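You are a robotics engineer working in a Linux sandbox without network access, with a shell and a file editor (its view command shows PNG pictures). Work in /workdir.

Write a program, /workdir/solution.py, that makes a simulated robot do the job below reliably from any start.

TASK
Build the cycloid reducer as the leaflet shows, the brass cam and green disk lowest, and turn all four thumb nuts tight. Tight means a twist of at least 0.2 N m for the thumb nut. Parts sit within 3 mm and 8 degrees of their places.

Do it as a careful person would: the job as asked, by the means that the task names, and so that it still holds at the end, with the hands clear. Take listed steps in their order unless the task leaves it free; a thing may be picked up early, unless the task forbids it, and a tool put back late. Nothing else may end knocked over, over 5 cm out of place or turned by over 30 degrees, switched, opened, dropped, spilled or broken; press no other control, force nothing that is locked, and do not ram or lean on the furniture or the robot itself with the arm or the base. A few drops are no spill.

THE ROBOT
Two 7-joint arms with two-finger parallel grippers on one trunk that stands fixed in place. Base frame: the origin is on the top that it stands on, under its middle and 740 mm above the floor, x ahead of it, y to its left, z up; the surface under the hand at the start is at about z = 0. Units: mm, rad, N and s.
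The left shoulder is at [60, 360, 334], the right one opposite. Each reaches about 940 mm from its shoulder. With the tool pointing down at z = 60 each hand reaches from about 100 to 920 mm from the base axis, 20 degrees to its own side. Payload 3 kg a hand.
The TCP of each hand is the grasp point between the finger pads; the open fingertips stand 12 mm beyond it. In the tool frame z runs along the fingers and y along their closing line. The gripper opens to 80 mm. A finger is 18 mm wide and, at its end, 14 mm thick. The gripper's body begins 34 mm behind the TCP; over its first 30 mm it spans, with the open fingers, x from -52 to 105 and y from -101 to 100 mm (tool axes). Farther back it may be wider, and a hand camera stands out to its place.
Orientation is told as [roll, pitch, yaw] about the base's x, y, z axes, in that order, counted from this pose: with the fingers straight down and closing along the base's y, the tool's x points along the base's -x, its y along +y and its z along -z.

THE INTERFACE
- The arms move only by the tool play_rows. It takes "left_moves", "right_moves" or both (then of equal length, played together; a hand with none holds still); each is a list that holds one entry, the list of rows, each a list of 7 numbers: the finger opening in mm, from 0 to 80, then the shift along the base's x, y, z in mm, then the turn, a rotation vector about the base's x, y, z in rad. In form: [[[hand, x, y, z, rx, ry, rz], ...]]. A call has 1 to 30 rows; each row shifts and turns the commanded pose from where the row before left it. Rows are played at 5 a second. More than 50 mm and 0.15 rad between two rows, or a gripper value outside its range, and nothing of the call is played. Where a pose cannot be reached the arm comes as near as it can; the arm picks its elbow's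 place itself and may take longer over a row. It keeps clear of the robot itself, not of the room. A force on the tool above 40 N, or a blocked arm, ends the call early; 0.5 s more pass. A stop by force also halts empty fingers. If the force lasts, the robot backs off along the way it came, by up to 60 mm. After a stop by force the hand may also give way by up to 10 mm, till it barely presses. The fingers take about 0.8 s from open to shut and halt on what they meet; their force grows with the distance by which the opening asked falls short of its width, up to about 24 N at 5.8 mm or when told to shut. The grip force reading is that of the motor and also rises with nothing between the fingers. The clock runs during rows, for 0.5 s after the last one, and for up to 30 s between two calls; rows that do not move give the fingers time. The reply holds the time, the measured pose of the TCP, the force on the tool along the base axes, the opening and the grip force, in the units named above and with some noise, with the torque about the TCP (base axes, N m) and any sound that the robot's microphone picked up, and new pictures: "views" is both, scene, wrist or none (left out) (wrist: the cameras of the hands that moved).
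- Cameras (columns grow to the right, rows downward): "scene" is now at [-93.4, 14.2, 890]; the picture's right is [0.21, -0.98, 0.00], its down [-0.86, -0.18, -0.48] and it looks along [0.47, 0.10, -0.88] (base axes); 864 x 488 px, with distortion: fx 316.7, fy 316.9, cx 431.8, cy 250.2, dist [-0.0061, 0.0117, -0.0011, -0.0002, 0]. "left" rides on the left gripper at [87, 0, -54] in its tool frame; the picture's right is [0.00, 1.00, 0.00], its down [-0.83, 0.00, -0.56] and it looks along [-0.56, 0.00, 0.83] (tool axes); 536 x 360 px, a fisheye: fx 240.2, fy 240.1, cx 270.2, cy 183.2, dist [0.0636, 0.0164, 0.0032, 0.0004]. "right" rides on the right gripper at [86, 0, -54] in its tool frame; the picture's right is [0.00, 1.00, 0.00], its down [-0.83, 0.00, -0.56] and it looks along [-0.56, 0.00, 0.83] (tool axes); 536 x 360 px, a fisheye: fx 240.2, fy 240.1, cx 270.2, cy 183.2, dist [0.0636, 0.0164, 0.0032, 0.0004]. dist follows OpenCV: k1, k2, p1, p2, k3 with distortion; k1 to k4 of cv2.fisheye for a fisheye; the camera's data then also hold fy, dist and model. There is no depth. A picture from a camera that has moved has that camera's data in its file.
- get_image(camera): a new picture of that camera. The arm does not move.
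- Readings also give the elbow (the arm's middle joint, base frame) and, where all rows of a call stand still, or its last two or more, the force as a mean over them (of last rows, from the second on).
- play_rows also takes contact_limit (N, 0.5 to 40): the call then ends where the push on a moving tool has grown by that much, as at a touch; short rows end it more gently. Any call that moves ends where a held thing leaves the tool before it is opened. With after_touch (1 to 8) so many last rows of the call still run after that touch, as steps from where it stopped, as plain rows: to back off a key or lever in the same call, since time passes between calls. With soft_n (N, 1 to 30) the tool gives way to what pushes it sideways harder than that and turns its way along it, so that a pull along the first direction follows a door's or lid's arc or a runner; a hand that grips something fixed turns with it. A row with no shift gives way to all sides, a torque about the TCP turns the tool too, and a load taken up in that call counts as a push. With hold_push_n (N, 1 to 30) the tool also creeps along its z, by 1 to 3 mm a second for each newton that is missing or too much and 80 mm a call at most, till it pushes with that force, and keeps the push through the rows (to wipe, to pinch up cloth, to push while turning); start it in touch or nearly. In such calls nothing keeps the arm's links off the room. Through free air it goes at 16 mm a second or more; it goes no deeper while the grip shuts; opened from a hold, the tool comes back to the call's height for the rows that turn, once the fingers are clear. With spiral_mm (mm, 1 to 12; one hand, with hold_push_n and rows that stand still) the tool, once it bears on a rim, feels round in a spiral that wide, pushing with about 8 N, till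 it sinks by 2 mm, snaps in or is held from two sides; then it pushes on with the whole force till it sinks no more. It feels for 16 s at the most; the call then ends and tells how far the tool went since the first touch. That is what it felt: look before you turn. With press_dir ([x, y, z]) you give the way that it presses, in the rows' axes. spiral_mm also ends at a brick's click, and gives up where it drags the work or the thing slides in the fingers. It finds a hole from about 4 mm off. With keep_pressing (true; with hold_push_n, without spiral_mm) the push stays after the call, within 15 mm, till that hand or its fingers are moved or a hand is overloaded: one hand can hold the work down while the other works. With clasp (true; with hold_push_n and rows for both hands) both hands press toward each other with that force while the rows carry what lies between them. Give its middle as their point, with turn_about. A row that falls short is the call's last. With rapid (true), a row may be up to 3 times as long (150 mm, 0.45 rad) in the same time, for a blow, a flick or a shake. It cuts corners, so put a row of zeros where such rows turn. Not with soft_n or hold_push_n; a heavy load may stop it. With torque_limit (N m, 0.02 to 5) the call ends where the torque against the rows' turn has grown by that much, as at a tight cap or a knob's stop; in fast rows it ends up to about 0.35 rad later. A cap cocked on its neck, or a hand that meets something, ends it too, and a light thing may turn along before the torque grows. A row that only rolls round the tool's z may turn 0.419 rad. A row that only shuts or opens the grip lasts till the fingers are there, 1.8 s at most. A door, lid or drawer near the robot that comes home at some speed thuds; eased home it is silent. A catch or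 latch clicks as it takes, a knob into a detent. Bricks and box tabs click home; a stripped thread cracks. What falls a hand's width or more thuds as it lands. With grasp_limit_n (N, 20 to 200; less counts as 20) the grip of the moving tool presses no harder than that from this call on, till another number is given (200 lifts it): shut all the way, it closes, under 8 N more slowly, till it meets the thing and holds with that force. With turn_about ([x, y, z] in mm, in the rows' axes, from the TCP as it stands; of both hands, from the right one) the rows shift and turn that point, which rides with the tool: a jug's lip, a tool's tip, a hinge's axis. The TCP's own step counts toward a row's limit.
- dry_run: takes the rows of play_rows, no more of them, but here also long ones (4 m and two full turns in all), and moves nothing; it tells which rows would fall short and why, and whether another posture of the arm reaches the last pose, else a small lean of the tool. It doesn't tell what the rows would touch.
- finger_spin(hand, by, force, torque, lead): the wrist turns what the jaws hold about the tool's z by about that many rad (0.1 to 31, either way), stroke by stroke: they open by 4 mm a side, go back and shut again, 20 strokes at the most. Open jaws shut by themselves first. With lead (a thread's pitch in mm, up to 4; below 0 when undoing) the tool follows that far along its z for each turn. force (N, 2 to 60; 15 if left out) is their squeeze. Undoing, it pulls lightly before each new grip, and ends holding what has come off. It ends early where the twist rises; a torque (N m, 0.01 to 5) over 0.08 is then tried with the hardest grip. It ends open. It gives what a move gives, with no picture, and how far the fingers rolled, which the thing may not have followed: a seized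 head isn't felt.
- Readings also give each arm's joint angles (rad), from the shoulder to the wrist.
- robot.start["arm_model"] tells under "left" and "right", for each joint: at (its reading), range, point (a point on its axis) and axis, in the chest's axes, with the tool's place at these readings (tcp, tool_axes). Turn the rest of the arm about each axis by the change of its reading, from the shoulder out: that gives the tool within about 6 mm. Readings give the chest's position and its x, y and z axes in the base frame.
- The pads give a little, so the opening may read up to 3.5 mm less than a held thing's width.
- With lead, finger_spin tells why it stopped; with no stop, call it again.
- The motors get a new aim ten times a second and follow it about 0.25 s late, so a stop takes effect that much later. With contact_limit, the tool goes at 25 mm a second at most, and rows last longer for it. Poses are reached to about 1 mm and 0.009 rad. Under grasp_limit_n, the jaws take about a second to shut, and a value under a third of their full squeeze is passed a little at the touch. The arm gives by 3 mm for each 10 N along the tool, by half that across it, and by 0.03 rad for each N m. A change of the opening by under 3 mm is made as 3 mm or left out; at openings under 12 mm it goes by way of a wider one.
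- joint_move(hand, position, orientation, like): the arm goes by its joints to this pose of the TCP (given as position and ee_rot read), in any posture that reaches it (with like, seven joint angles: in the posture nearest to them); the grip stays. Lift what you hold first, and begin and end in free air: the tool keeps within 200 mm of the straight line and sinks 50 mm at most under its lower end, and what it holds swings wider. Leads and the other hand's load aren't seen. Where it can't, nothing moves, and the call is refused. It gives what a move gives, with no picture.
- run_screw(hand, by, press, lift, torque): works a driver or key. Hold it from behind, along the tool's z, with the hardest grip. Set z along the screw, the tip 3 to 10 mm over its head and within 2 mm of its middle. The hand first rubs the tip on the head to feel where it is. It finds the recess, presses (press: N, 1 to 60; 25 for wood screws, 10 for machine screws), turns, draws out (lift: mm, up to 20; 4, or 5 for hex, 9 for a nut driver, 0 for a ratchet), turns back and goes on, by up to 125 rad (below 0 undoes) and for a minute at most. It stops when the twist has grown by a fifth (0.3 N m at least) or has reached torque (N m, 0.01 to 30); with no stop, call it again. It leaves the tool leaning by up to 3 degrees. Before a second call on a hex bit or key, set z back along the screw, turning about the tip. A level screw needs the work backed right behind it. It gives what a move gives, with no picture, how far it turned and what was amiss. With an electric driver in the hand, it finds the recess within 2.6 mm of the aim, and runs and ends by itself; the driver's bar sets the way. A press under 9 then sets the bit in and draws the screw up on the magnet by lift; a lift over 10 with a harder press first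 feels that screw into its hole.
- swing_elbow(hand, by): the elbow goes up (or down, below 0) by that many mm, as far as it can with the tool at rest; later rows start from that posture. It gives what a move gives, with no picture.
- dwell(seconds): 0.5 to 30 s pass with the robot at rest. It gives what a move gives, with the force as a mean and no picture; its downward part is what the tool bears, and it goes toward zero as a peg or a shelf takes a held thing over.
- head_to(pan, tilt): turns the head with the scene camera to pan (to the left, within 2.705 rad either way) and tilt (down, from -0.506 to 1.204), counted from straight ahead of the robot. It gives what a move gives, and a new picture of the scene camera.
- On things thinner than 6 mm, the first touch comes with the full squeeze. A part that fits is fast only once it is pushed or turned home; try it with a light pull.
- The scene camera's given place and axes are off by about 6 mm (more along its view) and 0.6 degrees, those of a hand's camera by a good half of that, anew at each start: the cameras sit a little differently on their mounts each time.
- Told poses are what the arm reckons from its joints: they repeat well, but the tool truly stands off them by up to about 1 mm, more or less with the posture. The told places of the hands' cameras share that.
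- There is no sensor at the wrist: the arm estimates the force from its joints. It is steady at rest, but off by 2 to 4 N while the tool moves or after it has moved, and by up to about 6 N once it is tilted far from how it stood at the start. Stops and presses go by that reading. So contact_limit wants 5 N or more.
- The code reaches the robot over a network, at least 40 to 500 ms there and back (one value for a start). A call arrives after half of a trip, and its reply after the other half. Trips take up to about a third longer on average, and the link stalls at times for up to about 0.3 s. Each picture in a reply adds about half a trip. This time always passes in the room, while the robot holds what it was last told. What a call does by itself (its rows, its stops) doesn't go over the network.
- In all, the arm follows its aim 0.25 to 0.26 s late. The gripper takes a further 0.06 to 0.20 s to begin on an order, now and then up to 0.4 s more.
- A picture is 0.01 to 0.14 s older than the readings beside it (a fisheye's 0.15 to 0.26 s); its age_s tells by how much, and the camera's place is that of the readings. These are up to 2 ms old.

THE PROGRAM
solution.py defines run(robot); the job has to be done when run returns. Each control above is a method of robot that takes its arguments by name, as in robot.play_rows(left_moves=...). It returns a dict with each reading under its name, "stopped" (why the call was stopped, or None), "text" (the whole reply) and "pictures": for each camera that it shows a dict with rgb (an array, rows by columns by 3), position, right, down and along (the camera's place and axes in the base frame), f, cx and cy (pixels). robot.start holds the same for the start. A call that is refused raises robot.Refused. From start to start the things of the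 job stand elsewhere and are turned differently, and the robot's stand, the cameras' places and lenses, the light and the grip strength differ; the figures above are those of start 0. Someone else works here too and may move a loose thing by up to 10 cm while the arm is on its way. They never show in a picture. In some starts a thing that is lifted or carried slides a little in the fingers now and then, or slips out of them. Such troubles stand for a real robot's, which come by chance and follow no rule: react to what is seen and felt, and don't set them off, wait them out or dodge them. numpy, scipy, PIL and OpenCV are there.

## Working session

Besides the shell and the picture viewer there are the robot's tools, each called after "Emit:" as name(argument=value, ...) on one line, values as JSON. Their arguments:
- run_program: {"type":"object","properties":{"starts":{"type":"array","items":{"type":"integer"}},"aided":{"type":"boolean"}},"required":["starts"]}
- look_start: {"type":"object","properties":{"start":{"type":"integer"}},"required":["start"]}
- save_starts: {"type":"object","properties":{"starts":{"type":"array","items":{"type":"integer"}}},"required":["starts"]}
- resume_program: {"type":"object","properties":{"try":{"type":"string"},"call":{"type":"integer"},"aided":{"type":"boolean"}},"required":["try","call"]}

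Start 0 reads:
t: 0.0
left_position: [491.2, 370.9, 351.4]
left_ee_rot: [0.0, -0.002, 0.0]
left_contact_force: [0.0, 0.0, 0.0]
left_moment: [0.0, 0.0, 0.0]
left_gripper_width: 79.9
left_finger_force: 0.0
left_joint angles: [-0.026, -0.368, 0.002, 2.409, 0.0, 1.1, -0.024]
left_elbow: [22.8, 359.1, 659.0]
right_position: [575.0, -48.4, 356.3]
right_ee_rot: [0.0, 0.0, 0.0]
right_contact_force: [0.0, 0.0, 0.0]
right_moment: [0.0, 0.0, 0.0]
right_gripper_width: 79.9
right_finger_force: 0.1
right_joint angles: [0.461, 0.147, 0.087, 1.819, -0.014, 1.176, 0.553]
right_elbow: [170.8, -296.9, 635.0]
chest position: [0.1, -0.1, 333.9]
chest axes: [[1.0, 0.0, 0.0], [0.0, 1.0, 0.0], [0.0, 0.0, 1.0]]
head pan, tilt: [0.211, 1.068]
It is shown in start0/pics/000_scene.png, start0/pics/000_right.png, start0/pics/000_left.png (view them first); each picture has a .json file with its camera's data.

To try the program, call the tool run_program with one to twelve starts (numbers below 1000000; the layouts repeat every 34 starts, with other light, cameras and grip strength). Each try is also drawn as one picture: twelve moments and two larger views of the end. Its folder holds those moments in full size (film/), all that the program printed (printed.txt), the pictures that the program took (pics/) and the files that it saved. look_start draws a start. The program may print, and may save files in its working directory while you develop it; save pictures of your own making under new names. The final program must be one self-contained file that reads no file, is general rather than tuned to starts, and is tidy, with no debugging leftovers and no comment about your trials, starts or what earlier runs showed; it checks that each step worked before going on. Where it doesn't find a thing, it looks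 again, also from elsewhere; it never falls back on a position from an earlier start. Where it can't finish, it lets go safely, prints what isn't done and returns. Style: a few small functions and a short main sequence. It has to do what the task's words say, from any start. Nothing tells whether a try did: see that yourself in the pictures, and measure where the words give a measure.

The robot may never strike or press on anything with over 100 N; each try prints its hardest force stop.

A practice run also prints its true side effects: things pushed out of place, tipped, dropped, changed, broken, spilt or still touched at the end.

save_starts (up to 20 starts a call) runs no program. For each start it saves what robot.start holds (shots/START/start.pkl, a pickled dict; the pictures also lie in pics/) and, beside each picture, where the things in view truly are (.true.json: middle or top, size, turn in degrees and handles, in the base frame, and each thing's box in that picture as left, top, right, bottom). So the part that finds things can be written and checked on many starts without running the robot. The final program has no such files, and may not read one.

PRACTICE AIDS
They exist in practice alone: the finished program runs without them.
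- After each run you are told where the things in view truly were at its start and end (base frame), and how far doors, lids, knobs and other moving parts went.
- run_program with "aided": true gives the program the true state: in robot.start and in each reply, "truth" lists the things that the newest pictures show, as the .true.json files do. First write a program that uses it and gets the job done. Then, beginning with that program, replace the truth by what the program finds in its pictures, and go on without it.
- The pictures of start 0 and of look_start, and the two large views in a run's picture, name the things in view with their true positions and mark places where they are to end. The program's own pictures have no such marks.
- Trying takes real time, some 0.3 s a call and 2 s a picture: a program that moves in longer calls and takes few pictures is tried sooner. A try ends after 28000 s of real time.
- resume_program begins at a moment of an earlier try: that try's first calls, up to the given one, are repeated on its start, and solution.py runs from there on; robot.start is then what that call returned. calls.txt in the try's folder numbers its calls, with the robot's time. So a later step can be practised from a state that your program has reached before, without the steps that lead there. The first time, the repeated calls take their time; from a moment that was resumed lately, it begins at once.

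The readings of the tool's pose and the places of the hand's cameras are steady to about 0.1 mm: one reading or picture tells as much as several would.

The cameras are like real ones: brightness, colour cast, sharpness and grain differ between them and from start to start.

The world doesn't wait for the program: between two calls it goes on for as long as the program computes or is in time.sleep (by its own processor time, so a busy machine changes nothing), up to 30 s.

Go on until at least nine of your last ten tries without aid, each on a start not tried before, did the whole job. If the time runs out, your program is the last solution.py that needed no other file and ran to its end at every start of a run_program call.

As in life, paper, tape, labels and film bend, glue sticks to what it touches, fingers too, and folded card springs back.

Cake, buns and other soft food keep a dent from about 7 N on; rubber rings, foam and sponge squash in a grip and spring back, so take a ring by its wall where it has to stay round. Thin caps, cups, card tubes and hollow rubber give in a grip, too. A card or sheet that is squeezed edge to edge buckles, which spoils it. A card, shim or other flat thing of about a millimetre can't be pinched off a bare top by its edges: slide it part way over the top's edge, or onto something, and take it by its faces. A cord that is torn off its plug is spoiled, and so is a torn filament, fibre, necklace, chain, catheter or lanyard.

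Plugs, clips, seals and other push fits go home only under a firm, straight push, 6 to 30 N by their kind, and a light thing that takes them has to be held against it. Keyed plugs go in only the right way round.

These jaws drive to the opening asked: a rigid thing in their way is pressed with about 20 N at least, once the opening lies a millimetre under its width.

```bash
cd /workdir; ls -laR . | head -50; for f in start0/pics/*.json; do echo $f; cat $f; echo; done; nproc; free -g; python3 -c "import cv2, scipy, numpy; print(cv2.__version__, scipy.__version__, numpy.__version__)"
```

```text
.:
total 16
drwxr-xr-x  4 agent agent 4096 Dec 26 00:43 .
drwxr-xr-x 22 root  root  4096 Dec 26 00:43 ..
drwxr-xr-x  2 agent agent 4096 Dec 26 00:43 pics
drwxr-xr-x  3 agent agent 4096 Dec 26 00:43 start0

./pics:
total 8
drwxr-xr-x 2 agent agent 4096 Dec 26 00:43 .
drwxr-xr-x 4 agent agent 4096 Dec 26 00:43 ..

./start0:
total 12
drwxr-xr-x 3 agent agent 4096 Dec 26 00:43 .
drwxr-xr-x 4 agent agent 4096 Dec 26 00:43 ..
drwxr-xr-x 2 agent agent 4096 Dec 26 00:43 pics

./start0/pics:
total 1128
drwxr-xr-x 2 agent agent   4096 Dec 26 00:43 .
drwxr-xr-x 3 agent agent   4096 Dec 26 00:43 ..
-rw-r--r-- 1 agent agent    266 Jan  1  1970 000_left.json
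-rw-r--r-- 1 agent agent 285951 Jan  1  1970 000_left.png
-rw-r--r-- 1 agent agent    268 Jan  1  1970 000_right.json
-rw-r--r-- 1 agent agent 258495 Jan  1  1970 000_right.png
-rw-r--r-- 1 agent agent    273 Jan  1  1970 000_scene.json
-rw-r--r-- 1 agent agent 582091 Jan  1  1970 000_scene.png
start0/pics/000_left.json
{"position": [404.1, 370.2, 405.2], "right": [0.0001, 1.0, 0.0007], "down": [0.8267, -0.0004, 0.5626], "along": [0.5626, 0.0005, -0.8268], "f": 240.2, "cx": 270.2, "cy": 183.2, "fy": 240.1, "dist": [0.0636, 0.0164, 0.0032, 0.0004], "model": "fisheye", "age_s": 0.23}
start0/pics/000_right.json
{"position": [488.7, -48.2, 410.0], "right": [-0.0001, 1.0, -0.0001], "down": [0.8276, 0.0002, 0.5613], "along": [0.5613, -0.0001, -0.8276], "f": 240.2, "cx": 270.2, "cy": 183.2, "fy": 240.1, "dist": [0.0636, 0.0164, 0.0032, 0.0004], "model": "fisheye", "age_s": 0.19}
start0/pics/000_scene.json
{"position": [-93.4, 14.2, 890.0], "right": [0.2091, -0.9779, 0.0], "down": [-0.8568, -0.1832, -0.4819], "along": [0.4713, 0.1008, -0.8762], "f": 316.7, "cx": 431.8, "cy": 250.2, "fy": 316.9, "dist": [-0.0061, 0.0117, -0.0011, -0.0002, 0], "model": "radial", "age_s": 0.05}
2
               total        used        free      shared  buff/cache   available
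Mem:               3           0           3           0           0           3
Swap:              0           0           0
4.12.0 1.16.1 2.3.5
```

View /workdir/start0/pics/000_scene.png

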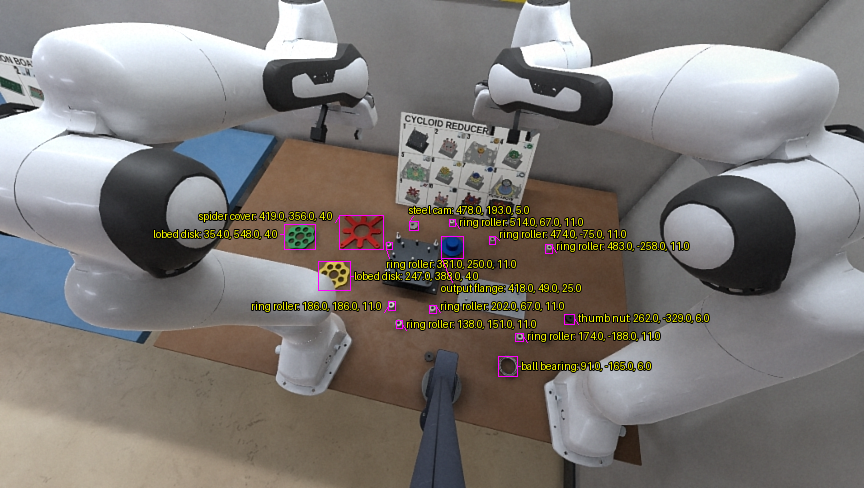

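View /workdir/start0/pics/000_right.png

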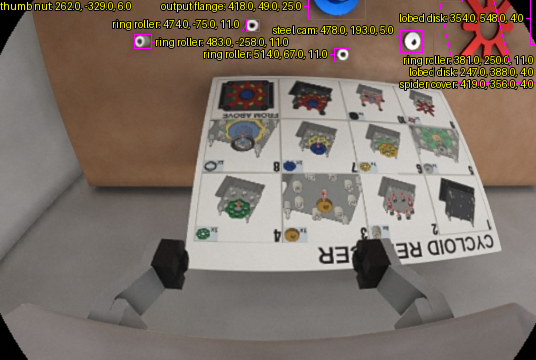

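View /workdir/start0/pics/000_left.png

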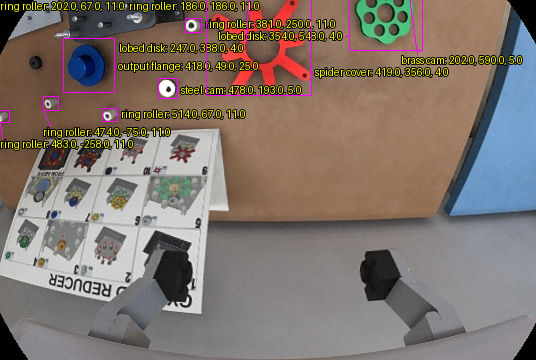

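Emit:
save_starts(starts=[0,1,2,3,4,5,6,7,8,9,10,11,12,13,14,15,16])

```text
shots/0: start.pkl, pics/000_scene.true.json, pics/000_right.true.json, pics/000_left.true.json
shots/1: start.pkl, pics/000_scene.true.json, pics/000_right.true.json, pics/000_left.true.json
shots/2: start.pkl, pics/000_scene.true.json, pics/000_right.true.json, pics/000_left.true.json
shots/3: start.pkl, pics/000_scene.true.json, pics/000_right.true.json, pics/000_left.true.json
shots/4: start.pkl, pics/000_scene.true.json, pics/000_right.true.json, pics/000_left.true.json
shots/5: start.pkl, pics/000_scene.true.json, pics/000_right.true.json, pics/000_left.true.json
shots/6: start.pkl, pics/000_scene.true.json, pics/000_right.true.json, pics/000_left.true.json
shots/7: start.pkl, pics/000_scene.true.json, pics/000_right.true.json, pics/000_left.true.json
shots/8: start.pkl, pics/000_scene.true.json, pics/000_right.true.json, pics/000_left.true.json
shots/9: start.pkl, pics/000_scene.true.json, pics/000_right.true.json, pics/000_left.true.json
shots/10: start.pkl, pics/000_scene.true.json, pics/000_right.true.json, pics/000_left.true.json
shots/11: start.pkl, pics/000_scene.true.json, pics/000_right.true.json, pics/000_left.true.json
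shots/12: start.pkl, pics/000_scene.true.json, pics/000_right.true.json, pics/000_left.true.json
shots/13: start.pkl, pics/000_scene.true.json, pics/000_right.true.json, pics/000_left.true.json
shots/14: start.pkl, pics/000_scene.true.json, pics/000_right.true.json, pics/000_left.true.json
shots/15: start.pkl, pics/000_scene.true.json, pics/000_right.true.json, pics/000_left.true.json
shots/16: start.pkl, pics/000_scene.true.json, pics/000_right.true.json, pics/000_left.true.json
```

Emit:
look_start(start=1)

```text
t: 0.0
left_position: [503.7, 444.5, 295.0]
left_ee_rot: [0.0, 0.0, 0.002]
left_contact_force: [0.0, 0.0, 0.0]
left_moment: [0.0, 0.0, 0.0]
left_gripper_width: 80.0
left_finger_force: 0.0
left_joint angles: [-0.192, -0.241, 0.003, 2.44, 0.002, 0.942, -0.188]
left_elbow: [63.9, 361.1, 661.0]
right_position: [598.7, -2.9, 332.2]
right_ee_rot: [0.0, 0.0, 0.002]
right_contact_force: [0.0, 0.0, 0.0]
right_moment: [0.0, 0.0, 0.0]
right_gripper_width: 80.0
right_finger_force: 0.1
right_joint angles: [0.508, 0.3, 0.087, 1.667, -0.028, 1.175, 0.602]
right_elbow: [206.9, -270.0, 611.1]
chest position: [-0.1, 0.1, 334.0]
chest axes: [[1.0, 0.0004, 0.0], [-0.0004, 1.0, 0.0], [0.0, 0.0, 1.0]]
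head pan, tilt: [0.504, 1.204]
pictures: runs/002_start1/pics/000_scene.png, runs/002_start1/pics/000_right.png, runs/002_start1/pics/000_left.png
```

```bash
cd /workdir; ls -R shots/0 runs; cat shots/0/pics/000_scene.true.json; echo; cat shots/0/pics/000_left.true.json; python3 -c "
import pickle
d=pickle.load(open('shots/0/start.pkl','rb'))
for k,v in d.items():
    if k!='pictures': print(k, repr(v)[:2500])
print({k:{a:(b if a!='rgb' else b.shape) for a,b in v.items()} for k,v in d['pictures'].items()})
"
```

```text
runs:
002_start1

runs/002_start1:
pics

runs/002_start1/pics:
000_left.json
000_left.png
000_right.json
000_right.png
000_scene.json
000_scene.png

shots/0:
pics
start.pkl

shots/0/pics:
000_left.json
000_left.png
000_left.true.json
000_right.json
000_right.png
000_right.true.json
000_scene.json
000_scene.png
000_scene.true.json
{"time_s": 0.0, "things": [{"name": "ring roller", "centre": [474.0, -75.0, 11.0], "size": [18.0, 18.0, 22.0], "yaw": -143.0, "tilt": 0, "foot_top_z": [0.0, 22.0], "box": [489, 236, 495, 244]}, {"name": "ring roller", "centre": [381.0, 250.0, 11.0], "size": [18.0, 18.0, 22.0], "yaw": 65.0, "tilt": 0, "foot_top_z": [0.0, 22.0], "box": [386, 242, 392, 249]}, {"name": "ring roller", "centre": [483.0, -258.0, 11.0], "size": [18.0, 18.0, 22.0], "yaw": 158.0, "tilt": 0, "foot_top_z": [0.0, 22.0], "box": [545, 244, 552, 253]}, {"name": "ring roller", "centre": [174.0, -188.0, 11.0], "size": [18.0, 18.0, 22.0], "yaw": 86.0, "tilt": 0, "foot_top_z": [0.0, 22.0], "box": [515, 333, 523, 341]}, {"name": "ring roller", "centre": [186.0, 186.0, 11.0], "size": [18.0, 18.0, 22.0], "yaw": -83.0, "tilt": 0, "foot_top_z": [0.0, 22.0], "box": [388, 301, 395, 310]}, {"name": "ring roller", "centre": [138.0, 151.0, 11.0], "size": [18.0, 18.0, 22.0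], "yaw": 52.0, "tilt": 0, "foot_top_z": [0.0, 22.0], "box": [396, 320, 402, 328]}, {"name": "ring roller", "centre": [202.0, 67.0, 11.0], "size": [18.0, 18.0, 22.0], "yaw": -37.0, "tilt": 0, "foot_top_z": [0.0, 22.0], "box": [429, 305, 436, 313]}, {"name": "ring roller", "centre": [514.0, 67.0, 11.0], "size": [18.0, 18.0, 22.0], "yaw": 7.0, "tilt": 0, "foot_top_z": [0.0, 22.0], "box": [449, 219, 455, 226]}, {"name": "brass cam", "centre": [202.0, 590.0, 5.0], "size": [30.0, 30.0, 9.0], "yaw": 43.0, "tilt": 0, "foot_top_z": [0.0, 9.0]}, {"name": "lobed disk", "centre": [354.0, 548.0, 4.0], "size": [95.0, 97.0, 9.0], "yaw": -170.0, "tilt": 0, "foot_top_z": [0.0, 9.0], "box": [284, 224, 315, 249]}, {"name": "steel cam", "centre": [478.0, 193.0, 5.0], "size": [30.0, 30.0, 9.0], "yaw": 58.0, "tilt": 0, "foot_top_z": [0.0, 9.0], "box": [409, 221, 418, 230]}, {"name": "lobed disk", "centre": [247.0, 388.0, 4.0], "size": [95.0, 97.0, 9.0], "yaw": -9.0, "tilt": 0, "foot_top_z": [0.0, 9.0], "box": [318, 261, 350, 290]}, {"name": "output flange", "centre": [418.0, 49.0, 25.0], "size": [74.0, 74.0, 50.0], "yaw": 168.0, "tilt": 0, "foot_top_z": [0.0, 50.0], "box": [441, 236, 463, 258]}, {"name": "ball bearing", "centre": [91.0, -165.0, 6.0], "size": [52.0, 52.0, 12.0], "yaw": -36.0, "tilt": 0, "foot_top_z": [0.0, 12.0], "box": [498, 356, 517, 376]}, {"name": "spider cover", "centre": [419.0, 356.0, 4.0], "size": [132.0, 132.0, 8.0], "yaw": -168.0, "tilt": 0, "foot_top_z": [0.0, 8.0], "box": [339, 215, 383, 249]}, {"name": "thumb nut", "centre": [262.0, -329.0, 6.0], "size": [26.0, 26.0, 12.0], "yaw": -37.0, "tilt": 0, "foot_top_z": [0.0, 12.0], "box": [564, 314, 574, 324]}]}
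{"time_s": 0.0, "things": [{"name": "ring roller", "centre": [474.0, -75.0, 11.0], "size": [18.0, 18.0, 22.0], "yaw": -143.0, "tilt": 0, "foot_top_z": [0.0, 22.0], "box": [43, 96, 58, 110]}, {"name": "ring roller", "centre": [381.0, 250.0, 11.0], "size": [18.0, 18.0, 22.0], "yaw": 65.0, "tilt": 0, "foot_top_z": [0.0, 22.0], "box": [185, 18, 201, 32]}, {"name": "ring roller", "centre": [483.0, -258.0, 11.0], "size": [18.0, 18.0, 22.0], "yaw": 158.0, "tilt": 0, "foot_top_z": [0.0, 22.0], "box": [-4, 110, 9, 122]}, {"name": "ring roller", "centre": [174.0, -188.0, 11.0], "size": [18.0, 18.0, 22.0], "yaw": 86.0, "tilt": 0, "foot_top_z": [0.0, 22.0]}, {"name": "ring roller", "centre": [186.0, 186.0, 11.0], "size": [18.0, 18.0, 22.0], "yaw": -83.0, "tilt": 0, "foot_top_z": [0.0, 22.0], "box": [129, -107, 159, -82]}, {"name": "ring roller", "centre": [138.0, 151.0, 11.0], "size": [18.0, 18.0, 22.0], "yaw": 52.0, "tilt": 0, "foot_top_z": [0.0, 22.0]}, {"name": "ring roller", "centre": [202.0, 67.0, 11.0], "size": [18.0, 18.0, 22.0], "yaw": -37.0, "tilt": 0, "foot_top_z": [0.0, 22.0], "box": [65, -79, 93, -56]}, {"name": "ring roller", "centre": [514.0, 67.0, 11.0], "size": [18.0, 18.0, 22.0], "yaw": 7.0, "tilt": 0, "foot_top_z": [0.0, 22.0], "box": [102, 108, 117, 121]}, {"name": "brass cam", "centre": [202.0, 590.0, 5.0], "size": [30.0, 30.0, 9.0], "yaw": 43.0, "tilt": 0, "foot_top_z": [0.0, 9.0], "box": [401, -91, 434, -61]}, {"name": "lobed disk", "centre": [354.0, 548.0, 4.0], "size": [95.0, 97.0, 9.0], "yaw": -170.0, "tilt": 0, "foot_top_z": [0.0, 9.0], "box": [349, -24, 422, 50]}, {"name": "steel cam", "centre": [478.0, 193.0, 5.0], "size": [30.0, 30.0, 9.0], "yaw": 58.0, "tilt": 0, "foot_top_z": [0.0, 9.0], "box": [158, 78, 177, 98]}, {"name": "lobed disk", "centre": [247.0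, 388.0, 4.0], "size": [95.0, 97.0, 9.0], "yaw": -9.0, "tilt": 0, "foot_top_z": [0.0, 9.0], "box": [250, -100, 325, -32]}, {"name": "output flange", "centre": [418.0, 49.0, 25.0], "size": [74.0, 74.0, 50.0], "yaw": 168.0, "tilt": 0, "foot_top_z": [0.0, 50.0], "box": [63, 38, 114, 92]}, {"name": "ball bearing", "centre": [91.0, -165.0, 6.0], "size": [52.0, 52.0, 12.0], "yaw": -36.0, "tilt": 0, "foot_top_z": [0.0, 12.0]}, {"name": "spider cover", "centre": [419.0, 356.0, 4.0], "size": [132.0, 132.0, 8.0], "yaw": -168.0, "tilt": 0, "foot_top_z": [0.0, 8.0], "box": [206, -2, 311, 95]}, {"name": "thumb nut", "centre": [262.0, -329.0, 6.0], "size": [26.0, 26.0, 12.0], "yaw": -37.0, "tilt": 0, "foot_top_z": [0.0, 12.0]}]}stopped None
text 't: 0.0\nleft_position: [491.2, 370.9, 351.4]\nleft_ee_rot: [0.0, -0.002, 0.0]\nleft_contact_force: [0.0, 0.0, 0.0]\nleft_moment: [0.0, 0.0, 0.0]\nleft_gripper_width: 79.9\nleft_finger_force: 0.0\nleft_joint angles: [-0.026, -0.368, 0.002, 2.409, 0.0, 1.1, -0.024]\nleft_elbow: [22.8, 359.1, 659.0]\nright_position: [575.0, -48.4, 356.3]\nright_ee_rot: [0.0, 0.0, 0.0]\nright_contact_force: [0.0, 0.0, 0.0]\nright_moment: [0.0, 0.0, 0.0]\nright_gripper_width: 79.9\nright_finger_force: 0.1\nright_joint angles: [0.461, 0.147, 0.087, 1.819, -0.014, 1.176, 0.553]\nright_elbow: [170.8, -296.9, 635.0]\nchest position: [0.1, -0.1, 333.9]\nchest axes: [[1.0, 0.0, 0.0], [0.0, 1.0, 0.0], [0.0, 0.0, 1.0]]\nhead pan, tilt: [0.211, 1.068]'
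t 0.0
left_position [491.2, 370.9, 351.4]
left_ee_rot [0.0, -0.002, 0.0]
left_contact_force [0.0, 0.0, 0.0]
left_moment [0.0, 0.0, 0.0]
left_gripper_width 79.9
left_finger_force 0.0
left_joint angles [-0.026, -0.368, 0.002, 2.409, 0.0, 1.1, -0.024]
left_elbow [22.8, 359.1, 659.0]
right_position [575.0, -48.4, 356.3]
right_ee_rot [0.0, 0.0, 0.0]
right_contact_force [0.0, 0.0, 0.0]
right_moment [0.0, 0.0, 0.0]
right_gripper_width 79.9
right_finger_force 0.1
right_joint angles [0.461, 0.147, 0.087, 1.819, -0.014, 1.176, 0.553]
right_elbow [170.8, -296.9, 635.0]
chest position [0.1, -0.1, 333.9]
chest axes [[1.0, 0.0, 0.0], [0.0, 1.0, 0.0], [0.0, 0.0, 1.0]]
head pan, tilt [0.211, 1.068]
arm_model {'left': {'at': [-0.02618, -0.36826, 0.00122, 2.40821, -0.00035, 1.10026, -0.02513], 'range': [[-2.86234, 2.86234], [-1.72788, 1.72788], [-2.86234, 2.86234], [0.10472, 3.03687], [-2.86234, 2.86234], [-0.57596, 3.12414], [-3.64774, 2.07694]], 'point': [[60.0, 360.0, 0.0], [60.0, 360.0, 0.0], [-53.7, 357.0, 294.9], [23.3, 358.9, 324.6], [402.9, 368.5, 224.5], [402.9, 368.5, 224.5], [491.0, 370.8, 117.6]], 'axis': [[0.0, 0.0, -1.0], [-0.0262, 0.9997, 0.0], [0.3598, 0.0094, -0.933], [-0.0251, 0.9997, 0.0004], [-0.8916, -0.0226, 0.4522], [-0.025, 0.9997, 0.0007], [-0.0012, -0.0007, 1.0]], 'slides': [False, False, False, False, False, False, False], 'tcp': [491.1, 370.9, 17.6], 'tool_axes': [[-1.0, 0.0002, -0.0012], [0.0002, 1.0, 0.0007], [0.0012, 0.0007, -1.0]]}, 'right': {'at': [0.46164, 0.14713, 0.08762, 1.81811, -0.01396, 1.17705, 0.55362], 'range': [[-2.86234, 2.86234], [-1.72788, 1.72788], [-2.86234, 2.86234], [0.10472, 3.03687], [-2.86234, 2.86234], [-0.57596, 3.12414], [-3.64774, 2.07694]], 'point': [[60.0, -360.0, 0.0], [60.0, -360.0, 0.0], [101.5, -339.4, 312.6], [171.1, -296.7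, 300.6], [500.2, -94.6, 229.3], [500.2, -94.6, 229.3], [575.1, -48.4, 122.3]], 'axis': [[0.0, 0.0, 1.0], [-0.4454, 0.8953, 0.0], [0.1313, 0.0653, 0.9892], [-0.5211, 0.8534, 0.0128], [0.7855, 0.4854, -0.3838], [-0.5257, 0.8507, 0.0], [-0.0002, -0.0001, -1.0]], 'slides': [False, False, False, False, False, False, False], 'tcp': [575.0, -48.4, 22.3], 'tool_axes': [[-1.0, 0.0001, 0.0002], [0.0001, 1.0, -0.0001], [-0.0002, -0.0001, -1.0]]}}
{'scene': {'position': array([-93.4,  14.2, 890. ]), 'right': array([ 0.2091, -0.9779,  0.    ]), 'down': array([-0.8568, -0.1832, -0.4819]), 'along': array([ 0.4713,  0.1008, -0.8762]), 'f': 316.7, 'cx': 431.8, 'cy': 250.2, 'fy': 316.9, 'dist': array([-0.0061,  0.0117, -0.0011, -0.0002,  0.    ]), 'model': 'radial', 'age_s': 0.05, 'rgb': (488, 864, 3)}, 'right': {'position': array([488.7, -48.2, 410. ]), 'right': array([-1.e-04,  1.e+00, -1.e-04]), 'down': array([8.276e-01, 2.000e-04, 5.613e-01]), 'along': array([ 5.613e-01, -1.000e-04, -8.276e-01]), 'f': 240.2, 'cx': 270.2, 'cy': 183.2, 'fy': 240.1, 'dist': array([0.0636, 0.0164, 0.0032, 0.0004]), 'model': 'fisheye', 'age_s': 0.19, 'rgb': (360, 536, 3)}, 'left': {'position': array([404.1, 370.2, 405.2]), 'right': array([1.e-04, 1.e+00, 7.e-04]), 'down': array([ 8.267e-01, -4.000e-04,  5.626e-01]), 'along': array([ 5.626e-01,  5.000e-04, -8.268e-01]), 'f': 240.2, 'cx': 270.2, 'cy': 183.2, 'fy': 240.1, 'dist': array([0.0636, 0.0164, 0.0032, 0.0004]), 'model': 'fisheye', 'age_s': 0.23, 'rgb': (360, 536, 3)}}
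```

View /workdir/runs/002_start1/pics/000_scene.png

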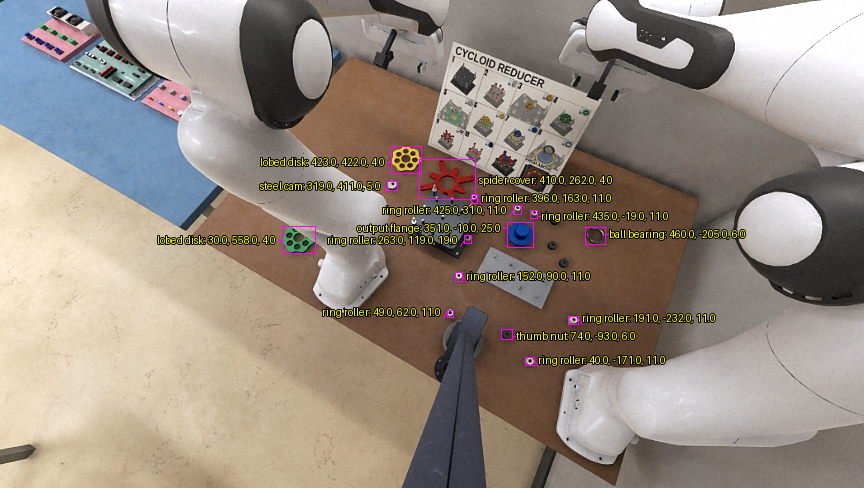

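Emit:
save_starts(starts=[17,18,19,20,21,22,23,24,25,26,27,28,29,30,31,32,33])

```text
shots/17: start.pkl, pics/000_scene.true.json, pics/000_right.true.json, pics/000_left.true.json
shots/18: start.pkl, pics/000_scene.true.json, pics/000_right.true.json, pics/000_left.true.json
shots/19: start.pkl, pics/000_scene.true.json, pics/000_right.true.json, pics/000_left.true.json
shots/20: start.pkl, pics/000_scene.true.json, pics/000_right.true.json, pics/000_left.true.json
shots/21: start.pkl, pics/000_scene.true.json, pics/000_right.true.json, pics/000_left.true.json
shots/22: start.pkl, pics/000_scene.true.json, pics/000_right.true.json, pics/000_left.true.json
shots/23: start.pkl, pics/000_scene.true.json, pics/000_right.true.json, pics/000_left.true.json
shots/24: start.pkl, pics/000_scene.true.json, pics/000_right.true.json, pics/000_left.true.json
shots/25: start.pkl, pics/000_scene.true.json, pics/000_right.true.json, pics/000_left.true.json
shots/26: start.pkl, pics/000_scene.true.json, pics/000_right.true.json, pics/000_left.true.json
shots/27: start.pkl, pics/000_scene.true.json, pics/000_right.true.json, pics/000_left.true.json
shots/28: start.pkl, pics/000_scene.true.json, pics/000_right.true.json, pics/000_left.true.json
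shots/29: start.pkl, pics/000_scene.true.json, pics/000_right.true.json, pics/000_left.true.json
shots/30: start.pkl, pics/000_scene.true.json, pics/000_right.true.json, pics/000_left.true.json
shots/31: start.pkl, pics/000_scene.true.json, pics/000_right.true.json, pics/000_left.true.json
shots/32: start.pkl, pics/000_scene.true.json, pics/000_right.true.json, pics/000_left.true.json
shots/33: start.pkl, pics/000_scene.true.json, pics/000_right.true.json, pics/000_left.true.json
```

```bash
cd /workdir; python3 -c "
import json,glob
for s in range(17):
    seen={}
    for c in ['scene','left','right']:
        for t in json.load(open(f'shots/{s}/pics/000_{c}.true.json'))['things']:
            seen[(t['name'],tuple(t['centre']))]=t
    print('==',s)
    by={}
    for (n,c),t in seen.items(): by.setdefault(n,[]).append([int(v) for v in c]+([t['tilt']] if t['tilt'] else []))
    for n in by: print('  ',n,by[n])
"
```

```text
== 0
   ring roller [[474, -75, 11], [381, 250, 11], [483, -258, 11], [174, -188, 11], [186, 186, 11], [138, 151, 11], [202, 67, 11], [514, 67, 11]]
   brass cam [[202, 590, 5]]
   lobed disk [[354, 548, 4], [247, 388, 4]]
   steel cam [[478, 193, 5]]
   output flange [[418, 49, 25]]
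   ball bearing [[91, -165, 6]]
   spider cover [[419, 356, 4]]
   thumb nut [[262, -329, 6]]
== 1
   ring roller [[396, 163, 11], [40, -171, 11], [435, -19, 11], [49, 62, 11], [425, 31, 11], [263, 119, 19], [152, 90, 11], [191, -232, 11]]
   brass cam [[260, 540, 5]]
   lobed disk [[30, 558, 4], [423, 422, 4]]
   steel cam [[319, 411, 5]]
   output flange [[351, -10, 25]]
   ball bearing [[460, -205, 6]]
   spider cover [[410, 262, 4]]
   thumb nut [[74, -93, 6]]
== 2
   ring roller [[206, -112, 11], [515, -252, 11], [398, -613, 11], [198, -550, 11], [475, -179, 11], [258, -282, 11], [159, -195, 11], [169, -318, 11]]
   brass cam [[126, -65, 5]]
   lobed disk [[134, 167, 4], [393, 271, 4]]
   steel cam [[84, -11, 5]]
   output flange [[472, -68, 25]]
   ball bearing [[429, -361, 6]]
   spider cover [[461, 102, 4]]
   thumb nut [[412, -298, 6]]
== 3
   ring roller [[433, 231, 11], [376, -159, 11], [283, -180, 17], [321, -84, 17], [410, 5, 11], [370, -3, 11], [437, 146, 11], [343, -246, 11]]
   brass cam [[326, 288, 5]]
   lobed disk [[195, 330, 4]]
   steel cam [[404, 70, 5]]
   output flange [[409, -77, 25]]
   ball bearing [[614, -123, 6]]
   spider cover [[387, 518, 4]]
   thumb nut [[111, -32, 6], [113, 39, 6]]
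== 4
   ring roller [[401, -164, 11], [417, 18, 11], [282, -313, 11], [373, -363, 11], [491, 21, 11], [470, -254, 11], [296, 221, 11]]
   brass cam [[88, 188, 5]]
   lobed disk [[390, 258, 4], [272, 575, 4]]
   steel cam [[69, 64, 5]]
   output flange [[461, 116, 25]]
   ball bearing [[402, -71, 6]]
   spider cover [[511, 451, 4]]
   thumb nut [[477, -65, 6], [415, -288, 6]]
== 5
   ring roller [[113, 162, 11], [433, 73, 11], [211, 205, 11], [173, 51, 11], [252, 14, 11], [480, -187, 11], [520, -302, 11], [376, -200, 11]]
   brass cam [[258, 372, 5]]
   lobed disk [[379, 331, 4], [249, 536, 4]]
   steel cam [[199, 353, 5]]
   output flange [[291, -337, 25]]
   ball bearing [[89, -198, 6]]
   spider cover [[469, 506, 4]]
   thumb nut [[417, -17, 6]]
== 6
   ring roller [[551, -229, 11], [501, 163, 11], [447, -114, 11], [212, -190, 9, 90], [271, 242, 11], [453, 47, 11], [203, -7, 11], [131, 14, 11]]
   brass cam [[172, 211, 5]]
   lobed disk [[378, 184, 4], [213, 462, 4]]
   steel cam [[149, 69, 5]]
   output flange [[451, -18, 25]]
   ball bearing [[300, -418, 6]]
   spider cover [[483, 391, 4]]
   thumb nut [[490, -119, 6]]
== 7
   ring roller [[203, -231, 11], [301, -507, 11], [296, -648, 11], [375, -720, 11], [416, -88, 11], [403, -582, 11], [132, -458, 11], [294, -315, 17]]
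   brass cam [[201, -117, 5]]
   lobed disk [[174, 84, 4], [419, 242, 4]]
   steel cam [[465, -85, 5]]
   output flange [[471, -191, 25]]
   ball bearing [[475, -471, 6]]
   spider cover [[432, 37, 4]]
   thumb nut [[472, -321, 6]]
== 8
   ring roller [[530, -245, 11], [217, -83, 11], [262, -204, 17], [284, -530, 11], [513, -136, 11], [166, -52, 11], [180, -371, 11], [408, -60, 11]]
   brass cam [[107, 25, 5]]
   lobed disk [[265, 319, 4], [77, 178, 4]]
   steel cam [[566, 235, 5]]
   output flange [[432, -298, 25]]
   ball bearing [[476, -43, 6]]
   spider cover [[351, 147, 4]]
   thumb nut [[568, -306, 6]]
== 9
   ring roller [[147, 21, 11], [422, 20, 11], [206, -65, 11], [436, -278, 11], [52, -125, 11], [364, -348, 11], [195, -182, 11], [485, -270, 11]]
   brass cam [[457, 71, 5]]
   lobed disk [[90, 176, 4], [358, 453, 4]]
   steel cam [[269, 301, 5]]
   output flange [[425, -139, 25]]
   ball bearing [[543, -422, 6]]
   spider cover [[433, 254, 4]]
   thumb nut [[253, -343, 6]]
== 10
   ring roller [[123, 13, 11], [188, -361, 9, 90], [426, -233, 11], [145, -31, 11], [359, -54, 11], [134, -87, 11], [94, -177, 11], [524, -489, 11]]
   brass cam [[391, 184, 5]]
   lobed disk [[214, 220, 4], [169, 496, 4]]
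   steel cam [[431, -45, 5]]
   output flange [[384, 41, 25]]
   ball bearing [[389, -376, 6]]
   spider cover [[434, 306, 4]]
   thumb nut [[84, -126, 6]]
== 11
   ring roller [[265, -360, 11], [376, -467, 11], [421, 21, 11], [580, -281, 11], [249, 175, 11], [177, -174, 11], [414, -285, 11], [466, -230, 11]]
   brass cam [[168, 37, 5]]
   lobed disk [[415, 425, 4], [199, 430, 4]]
   steel cam [[507, 49, 5]]
   output flange [[146, -40, 25]]
   ball bearing [[486, -25, 6]]
   spider cover [[418, 230, 4]]
   thumb nut [[406, -189, 6]]
== 12
   ring roller [[400, 147, 11], [495, 9, 11], [176, 14, 11], [273, 29, 11], [369, -36, 11], [159, -64, 11], [366, 35, 11], [126, 44, 11]]
   brass cam [[480, 114, 5]]
   lobed disk [[447, 521, 4], [250, 623, 4]]
   steel cam [[470, 209, 5]]
   output flange [[479, -104, 25]]
   ball bearing [[107, -161, 6]]
   spider cover [[445, 370, 4]]
   thumb nut [[424, 62, 6]]
== 13
   ring roller [[481, -223, 11], [438, -246, 11], [196, -226, 11], [165, -402, 9, 90], [112, -232, 11], [371, -306, 11], [400, -184, 11], [417, -499, 11]]
   brass cam [[301, 179, 5]]
   lobed disk [[82, -115, 4], [104, 120, 4]]
   steel cam [[345, 44, 5]]
   output flange [[347, -712, 25]]
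   ball bearing [[486, -433, 6]]
   spider cover [[453, 33, 4]]
   thumb nut [[478, -588, 6]]
== 14
   ring roller [[368, -200, 11], [294, -390, 17], [363, -161, 11], [113, -189, 11], [301, -564, 11], [515, -106, 11], [375, -419, 11], [268, -342, 17]]
   brass cam [[464, -32, 5]]
   lobed disk [[309, 171, 4], [157, 223, 4]]
   steel cam [[435, -102, 5]]
   output flange [[490, -204, 25]]
   ball bearing [[530, -326, 6]]
   spider cover [[467, 90, 4]]
   thumb nut [[160, -453, 6]]
== 15
   ring roller [[158, -198, 11], [431, -141, 11], [401, -80, 11], [367, -286, 9, 90], [214, -134, 11], [447, -361, 11], [460, -403, 11], [371, -540, 11]]
   brass cam [[252, 340, 5]]
   lobed disk [[458, 48, 4], [298, 213, 4]]
   steel cam [[187, 325, 5]]
   output flange [[436, -247, 25]]
   ball bearing [[145, -92, 6]]
   spider cover [[485, 242, 4]]
   thumb nut [[157, -283, 6]]
== 16
   ring roller [[388, -375, 11], [572, -445, 11], [323, -180, 11], [258, -251, 17], [563, -329, 11], [73, -155, 11], [209, -100, 11], [115, -100, 11]]
   brass cam [[147, 229, 5]]
   lobed disk [[147, 29, 4], [251, 341, 4]]
   steel cam [[420, -20, 5]]
   output flange [[476, -142, 25]]
   ball bearing [[386, -480, 6]]
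   spider cover [[475, 209, 4]]
   thumb nut [[631, -433, 6]]
```

```bash
cd /workdir; python3 -c "
import json,glob
for s in range(17,34):
    seen={}
    for c in ['scene','left','right']:
        for t in json.load(open(f'shots/{s}/pics/000_{c}.true.json'))['things']:
            seen[(t['name'],tuple(t['centre']))]=t
    print('==',s)
    by={}
    for (n,c),t in seen.items(): by.setdefault(n,[]).append([int(v) for v in c]+([t['tilt']] if t['tilt'] else []))
    for n in by: print('  ',n,by[n])
"
python3 -c "
import cv2, numpy as np
for k in range(3):
    ims=[]
    for s in range(12*k,min(34,12*k+12)):
        im=cv2.imread(f'shots/{s}/pics/000_scene.png')
        im=im[60:440,152:712]
        cv2.putText(im,str(s),(10,30),0,1,(0,0,255),2)
        ims.append(im)
    while len(ims)<12: ims.append(ims[0]*0)
    cv2.imwrite(f'pics/sheet{k}.png',np.vstack([np.hstack(ims[i*3:i*3+3]) for i in range(4)]))
"
```

```text
== 17
   ring roller [[321, 33, 11], [455, 71, 11], [74, -63, 11], [329, -290, 11], [98, 34, 11], [388, -311, 11], [304, -244, 11], [484, -94, 11]]
   brass cam [[342, 449, 5]]
   lobed disk [[212, 310, 4], [251, 586, 4]]
   steel cam [[491, 131, 5]]
   output flange [[436, -27, 25]]
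   ball bearing [[396, -115, 6]]
   spider cover [[509, 431, 4]]
   thumb nut [[288, -340, 6]]
== 18
   ring roller [[334, -738, 11], [321, -412, 11], [302, -316, 11], [469, -474, 11], [377, -580, 11], [141, -232, 11], [469, -368, 11], [153, -508, 11]]
   brass cam [[400, 211, 5]]
   lobed disk [[82, -143, 4], [133, 150, 4]]
   steel cam [[392, -304, 5]]
   output flange [[492, -621, 25]]
   ball bearing [[173, -298, 6]]
   spider cover [[334, 7, 4]]
   thumb nut [[443, -539, 6]]
== 19
   ring roller [[369, -94, 11], [192, 82, 11], [274, -366, 11], [464, -401, 11], [497, 16, 11], [145, -70, 11], [473, -263, 11], [194, -73, 11]]
   brass cam [[162, 221, 5]]
   lobed disk [[288, 254, 4], [250, 525, 4]]
   steel cam [[190, 36, 5]]
   output flange [[443, -73, 25]]
   ball bearing [[642, -380, 6]]
   spider cover [[464, 288, 4]]
   thumb nut [[93, -210, 6]]
== 20
   ring roller [[452, -450, 11], [431, -300, 11], [228, -386, 9, 90], [181, -471, 11], [337, -457, 17], [303, -27, 11], [404, -548, 11], [197, -137, 11]]
   brass cam [[274, 21, 5]]
   lobed disk [[155, 202, 4], [440, 218, 4]]
   steel cam [[459, -126, 5]]
   output flange [[572, -425, 25]]
   ball bearing [[92, -230, 6]]
   spider cover [[409, 59, 4]]
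   thumb nut [[286, -540, 6]]
== 21
   ring roller [[436, 167, 11], [616, -99, 11], [337, 31, 11], [513, -88, 11], [521, 194, 11], [353, -302, 11], [369, -34, 11], [80, -93, 11]]
   brass cam [[463, 225, 5]]
   lobed disk [[419, 550, 4], [207, 529, 4]]
   steel cam [[227, 318, 5]]
   output flange [[450, 92, 25]]
   ball bearing [[414, -113, 6]]
   spider cover [[452, 357, 4]]
   thumb nut [[247, 38, 6]]
== 22
   ring roller [[198, 159, 11], [367, -207, 11], [369, -156, 11], [189, 92, 11], [386, -323, 11], [214, -41, 11], [186, 17, 11], [238, -337, 11]]
   brass cam [[493, 90, 5]]
   lobed disk [[219, 258, 4], [510, 405, 4]]
   steel cam [[129, 63, 5]]
   output flange [[457, -149, 25]]
   ball bearing [[96, -96, 6]]
   spider cover [[414, 222, 4]]
   thumb nut [[596, -245, 6]]
== 23
   ring roller [[120, -21, 11], [459, 154, 11], [208, -3, 11], [305, -427, 11], [391, -201, 11], [522, -40, 11], [351, -150, 11], [449, -341, 11]]
   brass cam [[367, 240, 5]]
   lobed disk [[209, 248, 4], [221, 470, 4]]
   steel cam [[514, 107, 5]]
   output flange [[425, -140, 25]]
   ball bearing [[411, -261, 6]]
   spider cover [[450, -13, 4]]
   thumb nut [[551, -285, 6]]
== 24
   ring roller [[214, 121, 11], [419, 156, 11], [561, -128, 11], [120, -5, 11], [148, 64, 11], [470, 37, 11], [436, -8, 11], [157, -284, 11]]
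   brass cam [[407, 254, 5]]
   lobed disk [[236, 323, 4], [158, 551, 4]]
   steel cam [[416, 576, 5]]
   output flange [[398, -85, 25]]
   ball bearing [[142, -220, 6]]
   spider cover [[421, 389, 4]]
   thumb nut [[485, -181, 6]]
== 25
   ring roller [[403, -73, 11], [427, -255, 11], [458, -184, 11], [434, -292, 11], [136, -21, 11], [317, 157, 9, 90], [165, 54, 11], [207, -7, 11]]
   brass cam [[227, 43, 5]]
   lobed disk [[148, 180, 4], [205, 467, 4]]
   steel cam [[431, 114, 5]]
   output flange [[527, -319, 25]]
   ball bearing [[423, 45, 6]]
   spider cover [[478, 410, 4]]
   thumb nut [[399, -166, 6]]
== 26
   ring roller [[445, -288, 11], [302, -415, 17], [430, -377, 11], [393, -319, 11], [328, -557, 11], [191, -212, 11], [433, -249, 11], [168, -126, 11]]
   brass cam [[410, 105, 5]]
   lobed disk [[126, -27, 4], [288, 122, 4]]
   steel cam [[105, 217, 5]]
   output flange [[469, -52, 25]]
   ball bearing [[483, -613, 6]]
   spider cover [[522, 154, 4]]
   thumb nut [[301, -496, 6]]
== 27
   ring roller [[175, -140, 11], [249, -24, 11], [439, -194, 11], [556, -332, 11], [280, -182, 17], [313, -24, 11], [284, -237, 17], [503, -21, 11]]
   brass cam [[434, 90, 5]]
   lobed disk [[150, 112, 4], [384, 583, 4]]
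   steel cam [[433, 156, 5]]
   output flange [[407, -89, 25]]
   ball bearing [[184, -11, 6]]
   spider cover [[453, 336, 4]]
   thumb nut [[385, -220, 6]]
== 28
   ring roller [[464, 116, 11], [178, 189, 11], [467, 71, 11], [326, -331, 11], [197, 84, 11], [464, -41, 11], [512, -207, 11], [371, -85, 11]]
   brass cam [[509, 366, 5]]
   lobed disk [[235, 372, 4], [328, 504, 4]]
   steel cam [[362, 382, 5]]
   output flange [[124, -16, 25]]
   ball bearing [[403, -280, 6]]
   spider cover [[482, 218, 4]]
   thumb nut [[408, -36, 6]]
== 29
   ring roller [[288, 39, 11], [534, -131, 11], [279, -119, 17], [175, 22, 11], [212, 224, 11], [449, 180, 11], [95, -149, 11], [433, -277, 11]]
   brass cam [[438, 564, 5]]
   lobed disk [[105, 167, 4], [254, 483, 4]]
   steel cam [[494, 43, 5]]
   output flange [[399, -62, 25]]
   ball bearing [[456, -172, 6]]
   spider cover [[429, 372, 4]]
   thumb nut [[256, -277, 6]]
== 30
   ring roller [[182, 51, 11], [420, -106, 11], [140, 5, 11], [494, -158, 11], [383, -269, 11], [486, -314, 11], [438, -285, 11], [487, -105, 11]]
   brass cam [[180, -84, 5]]
   lobed disk [[153, 175, 4], [242, 451, 4]]
   steel cam [[448, 117, 5]]
   output flange [[461, -18, 25]]
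   ball bearing [[562, -248, 6]]
   spider cover [[412, 402, 4]]
   thumb nut [[456, -228, 6]]
== 31
   ring roller [[242, -30, 11], [197, -291, 11], [268, -283, 11], [388, -361, 17], [330, -26, 11], [375, -263, 11], [449, -162, 11], [213, -578, 11]]
   brass cam [[422, -76, 5]]
   lobed disk [[138, 2, 4], [167, 196, 4]]
   steel cam [[368, 74, 5]]
   output flange [[161, -136, 25]]
   ball bearing [[510, -581, 6]]
   spider cover [[479, 136, 4]]
   thumb nut [[488, -371, 6]]
== 32
   ring roller [[111, 20, 11], [445, -299, 11], [218, -114, 11], [148, -151, 11], [405, -16, 11], [318, -294, 17], [187, -7, 11], [50, -104, 11]]
   brass cam [[208, 52, 5]]
   lobed disk [[215, 466, 4], [393, 431, 4]]
   steel cam [[513, 364, 5]]
   output flange [[493, -145, 25]]
   ball bearing [[309, -373, 6]]
   spider cover [[380, 231, 4]]
   thumb nut [[498, 28, 6]]
== 33
   ring roller [[198, -227, 11], [114, -232, 11], [473, -187, 11], [390, -337, 11], [239, 31, 11], [284, -307, 17], [139, -41, 11], [317, -545, 11]]
   brass cam [[305, 238, 5]]
   lobed disk [[212, 184, 4], [26, 171, 4]]
   steel cam [[115, -143, 5]]
   output flange [[377, -123, 25]]
   ball bearing [[409, -265, 6]]
   spider cover [[374, 109, 4]]
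   thumb nut [[377, -558, 6]]
```

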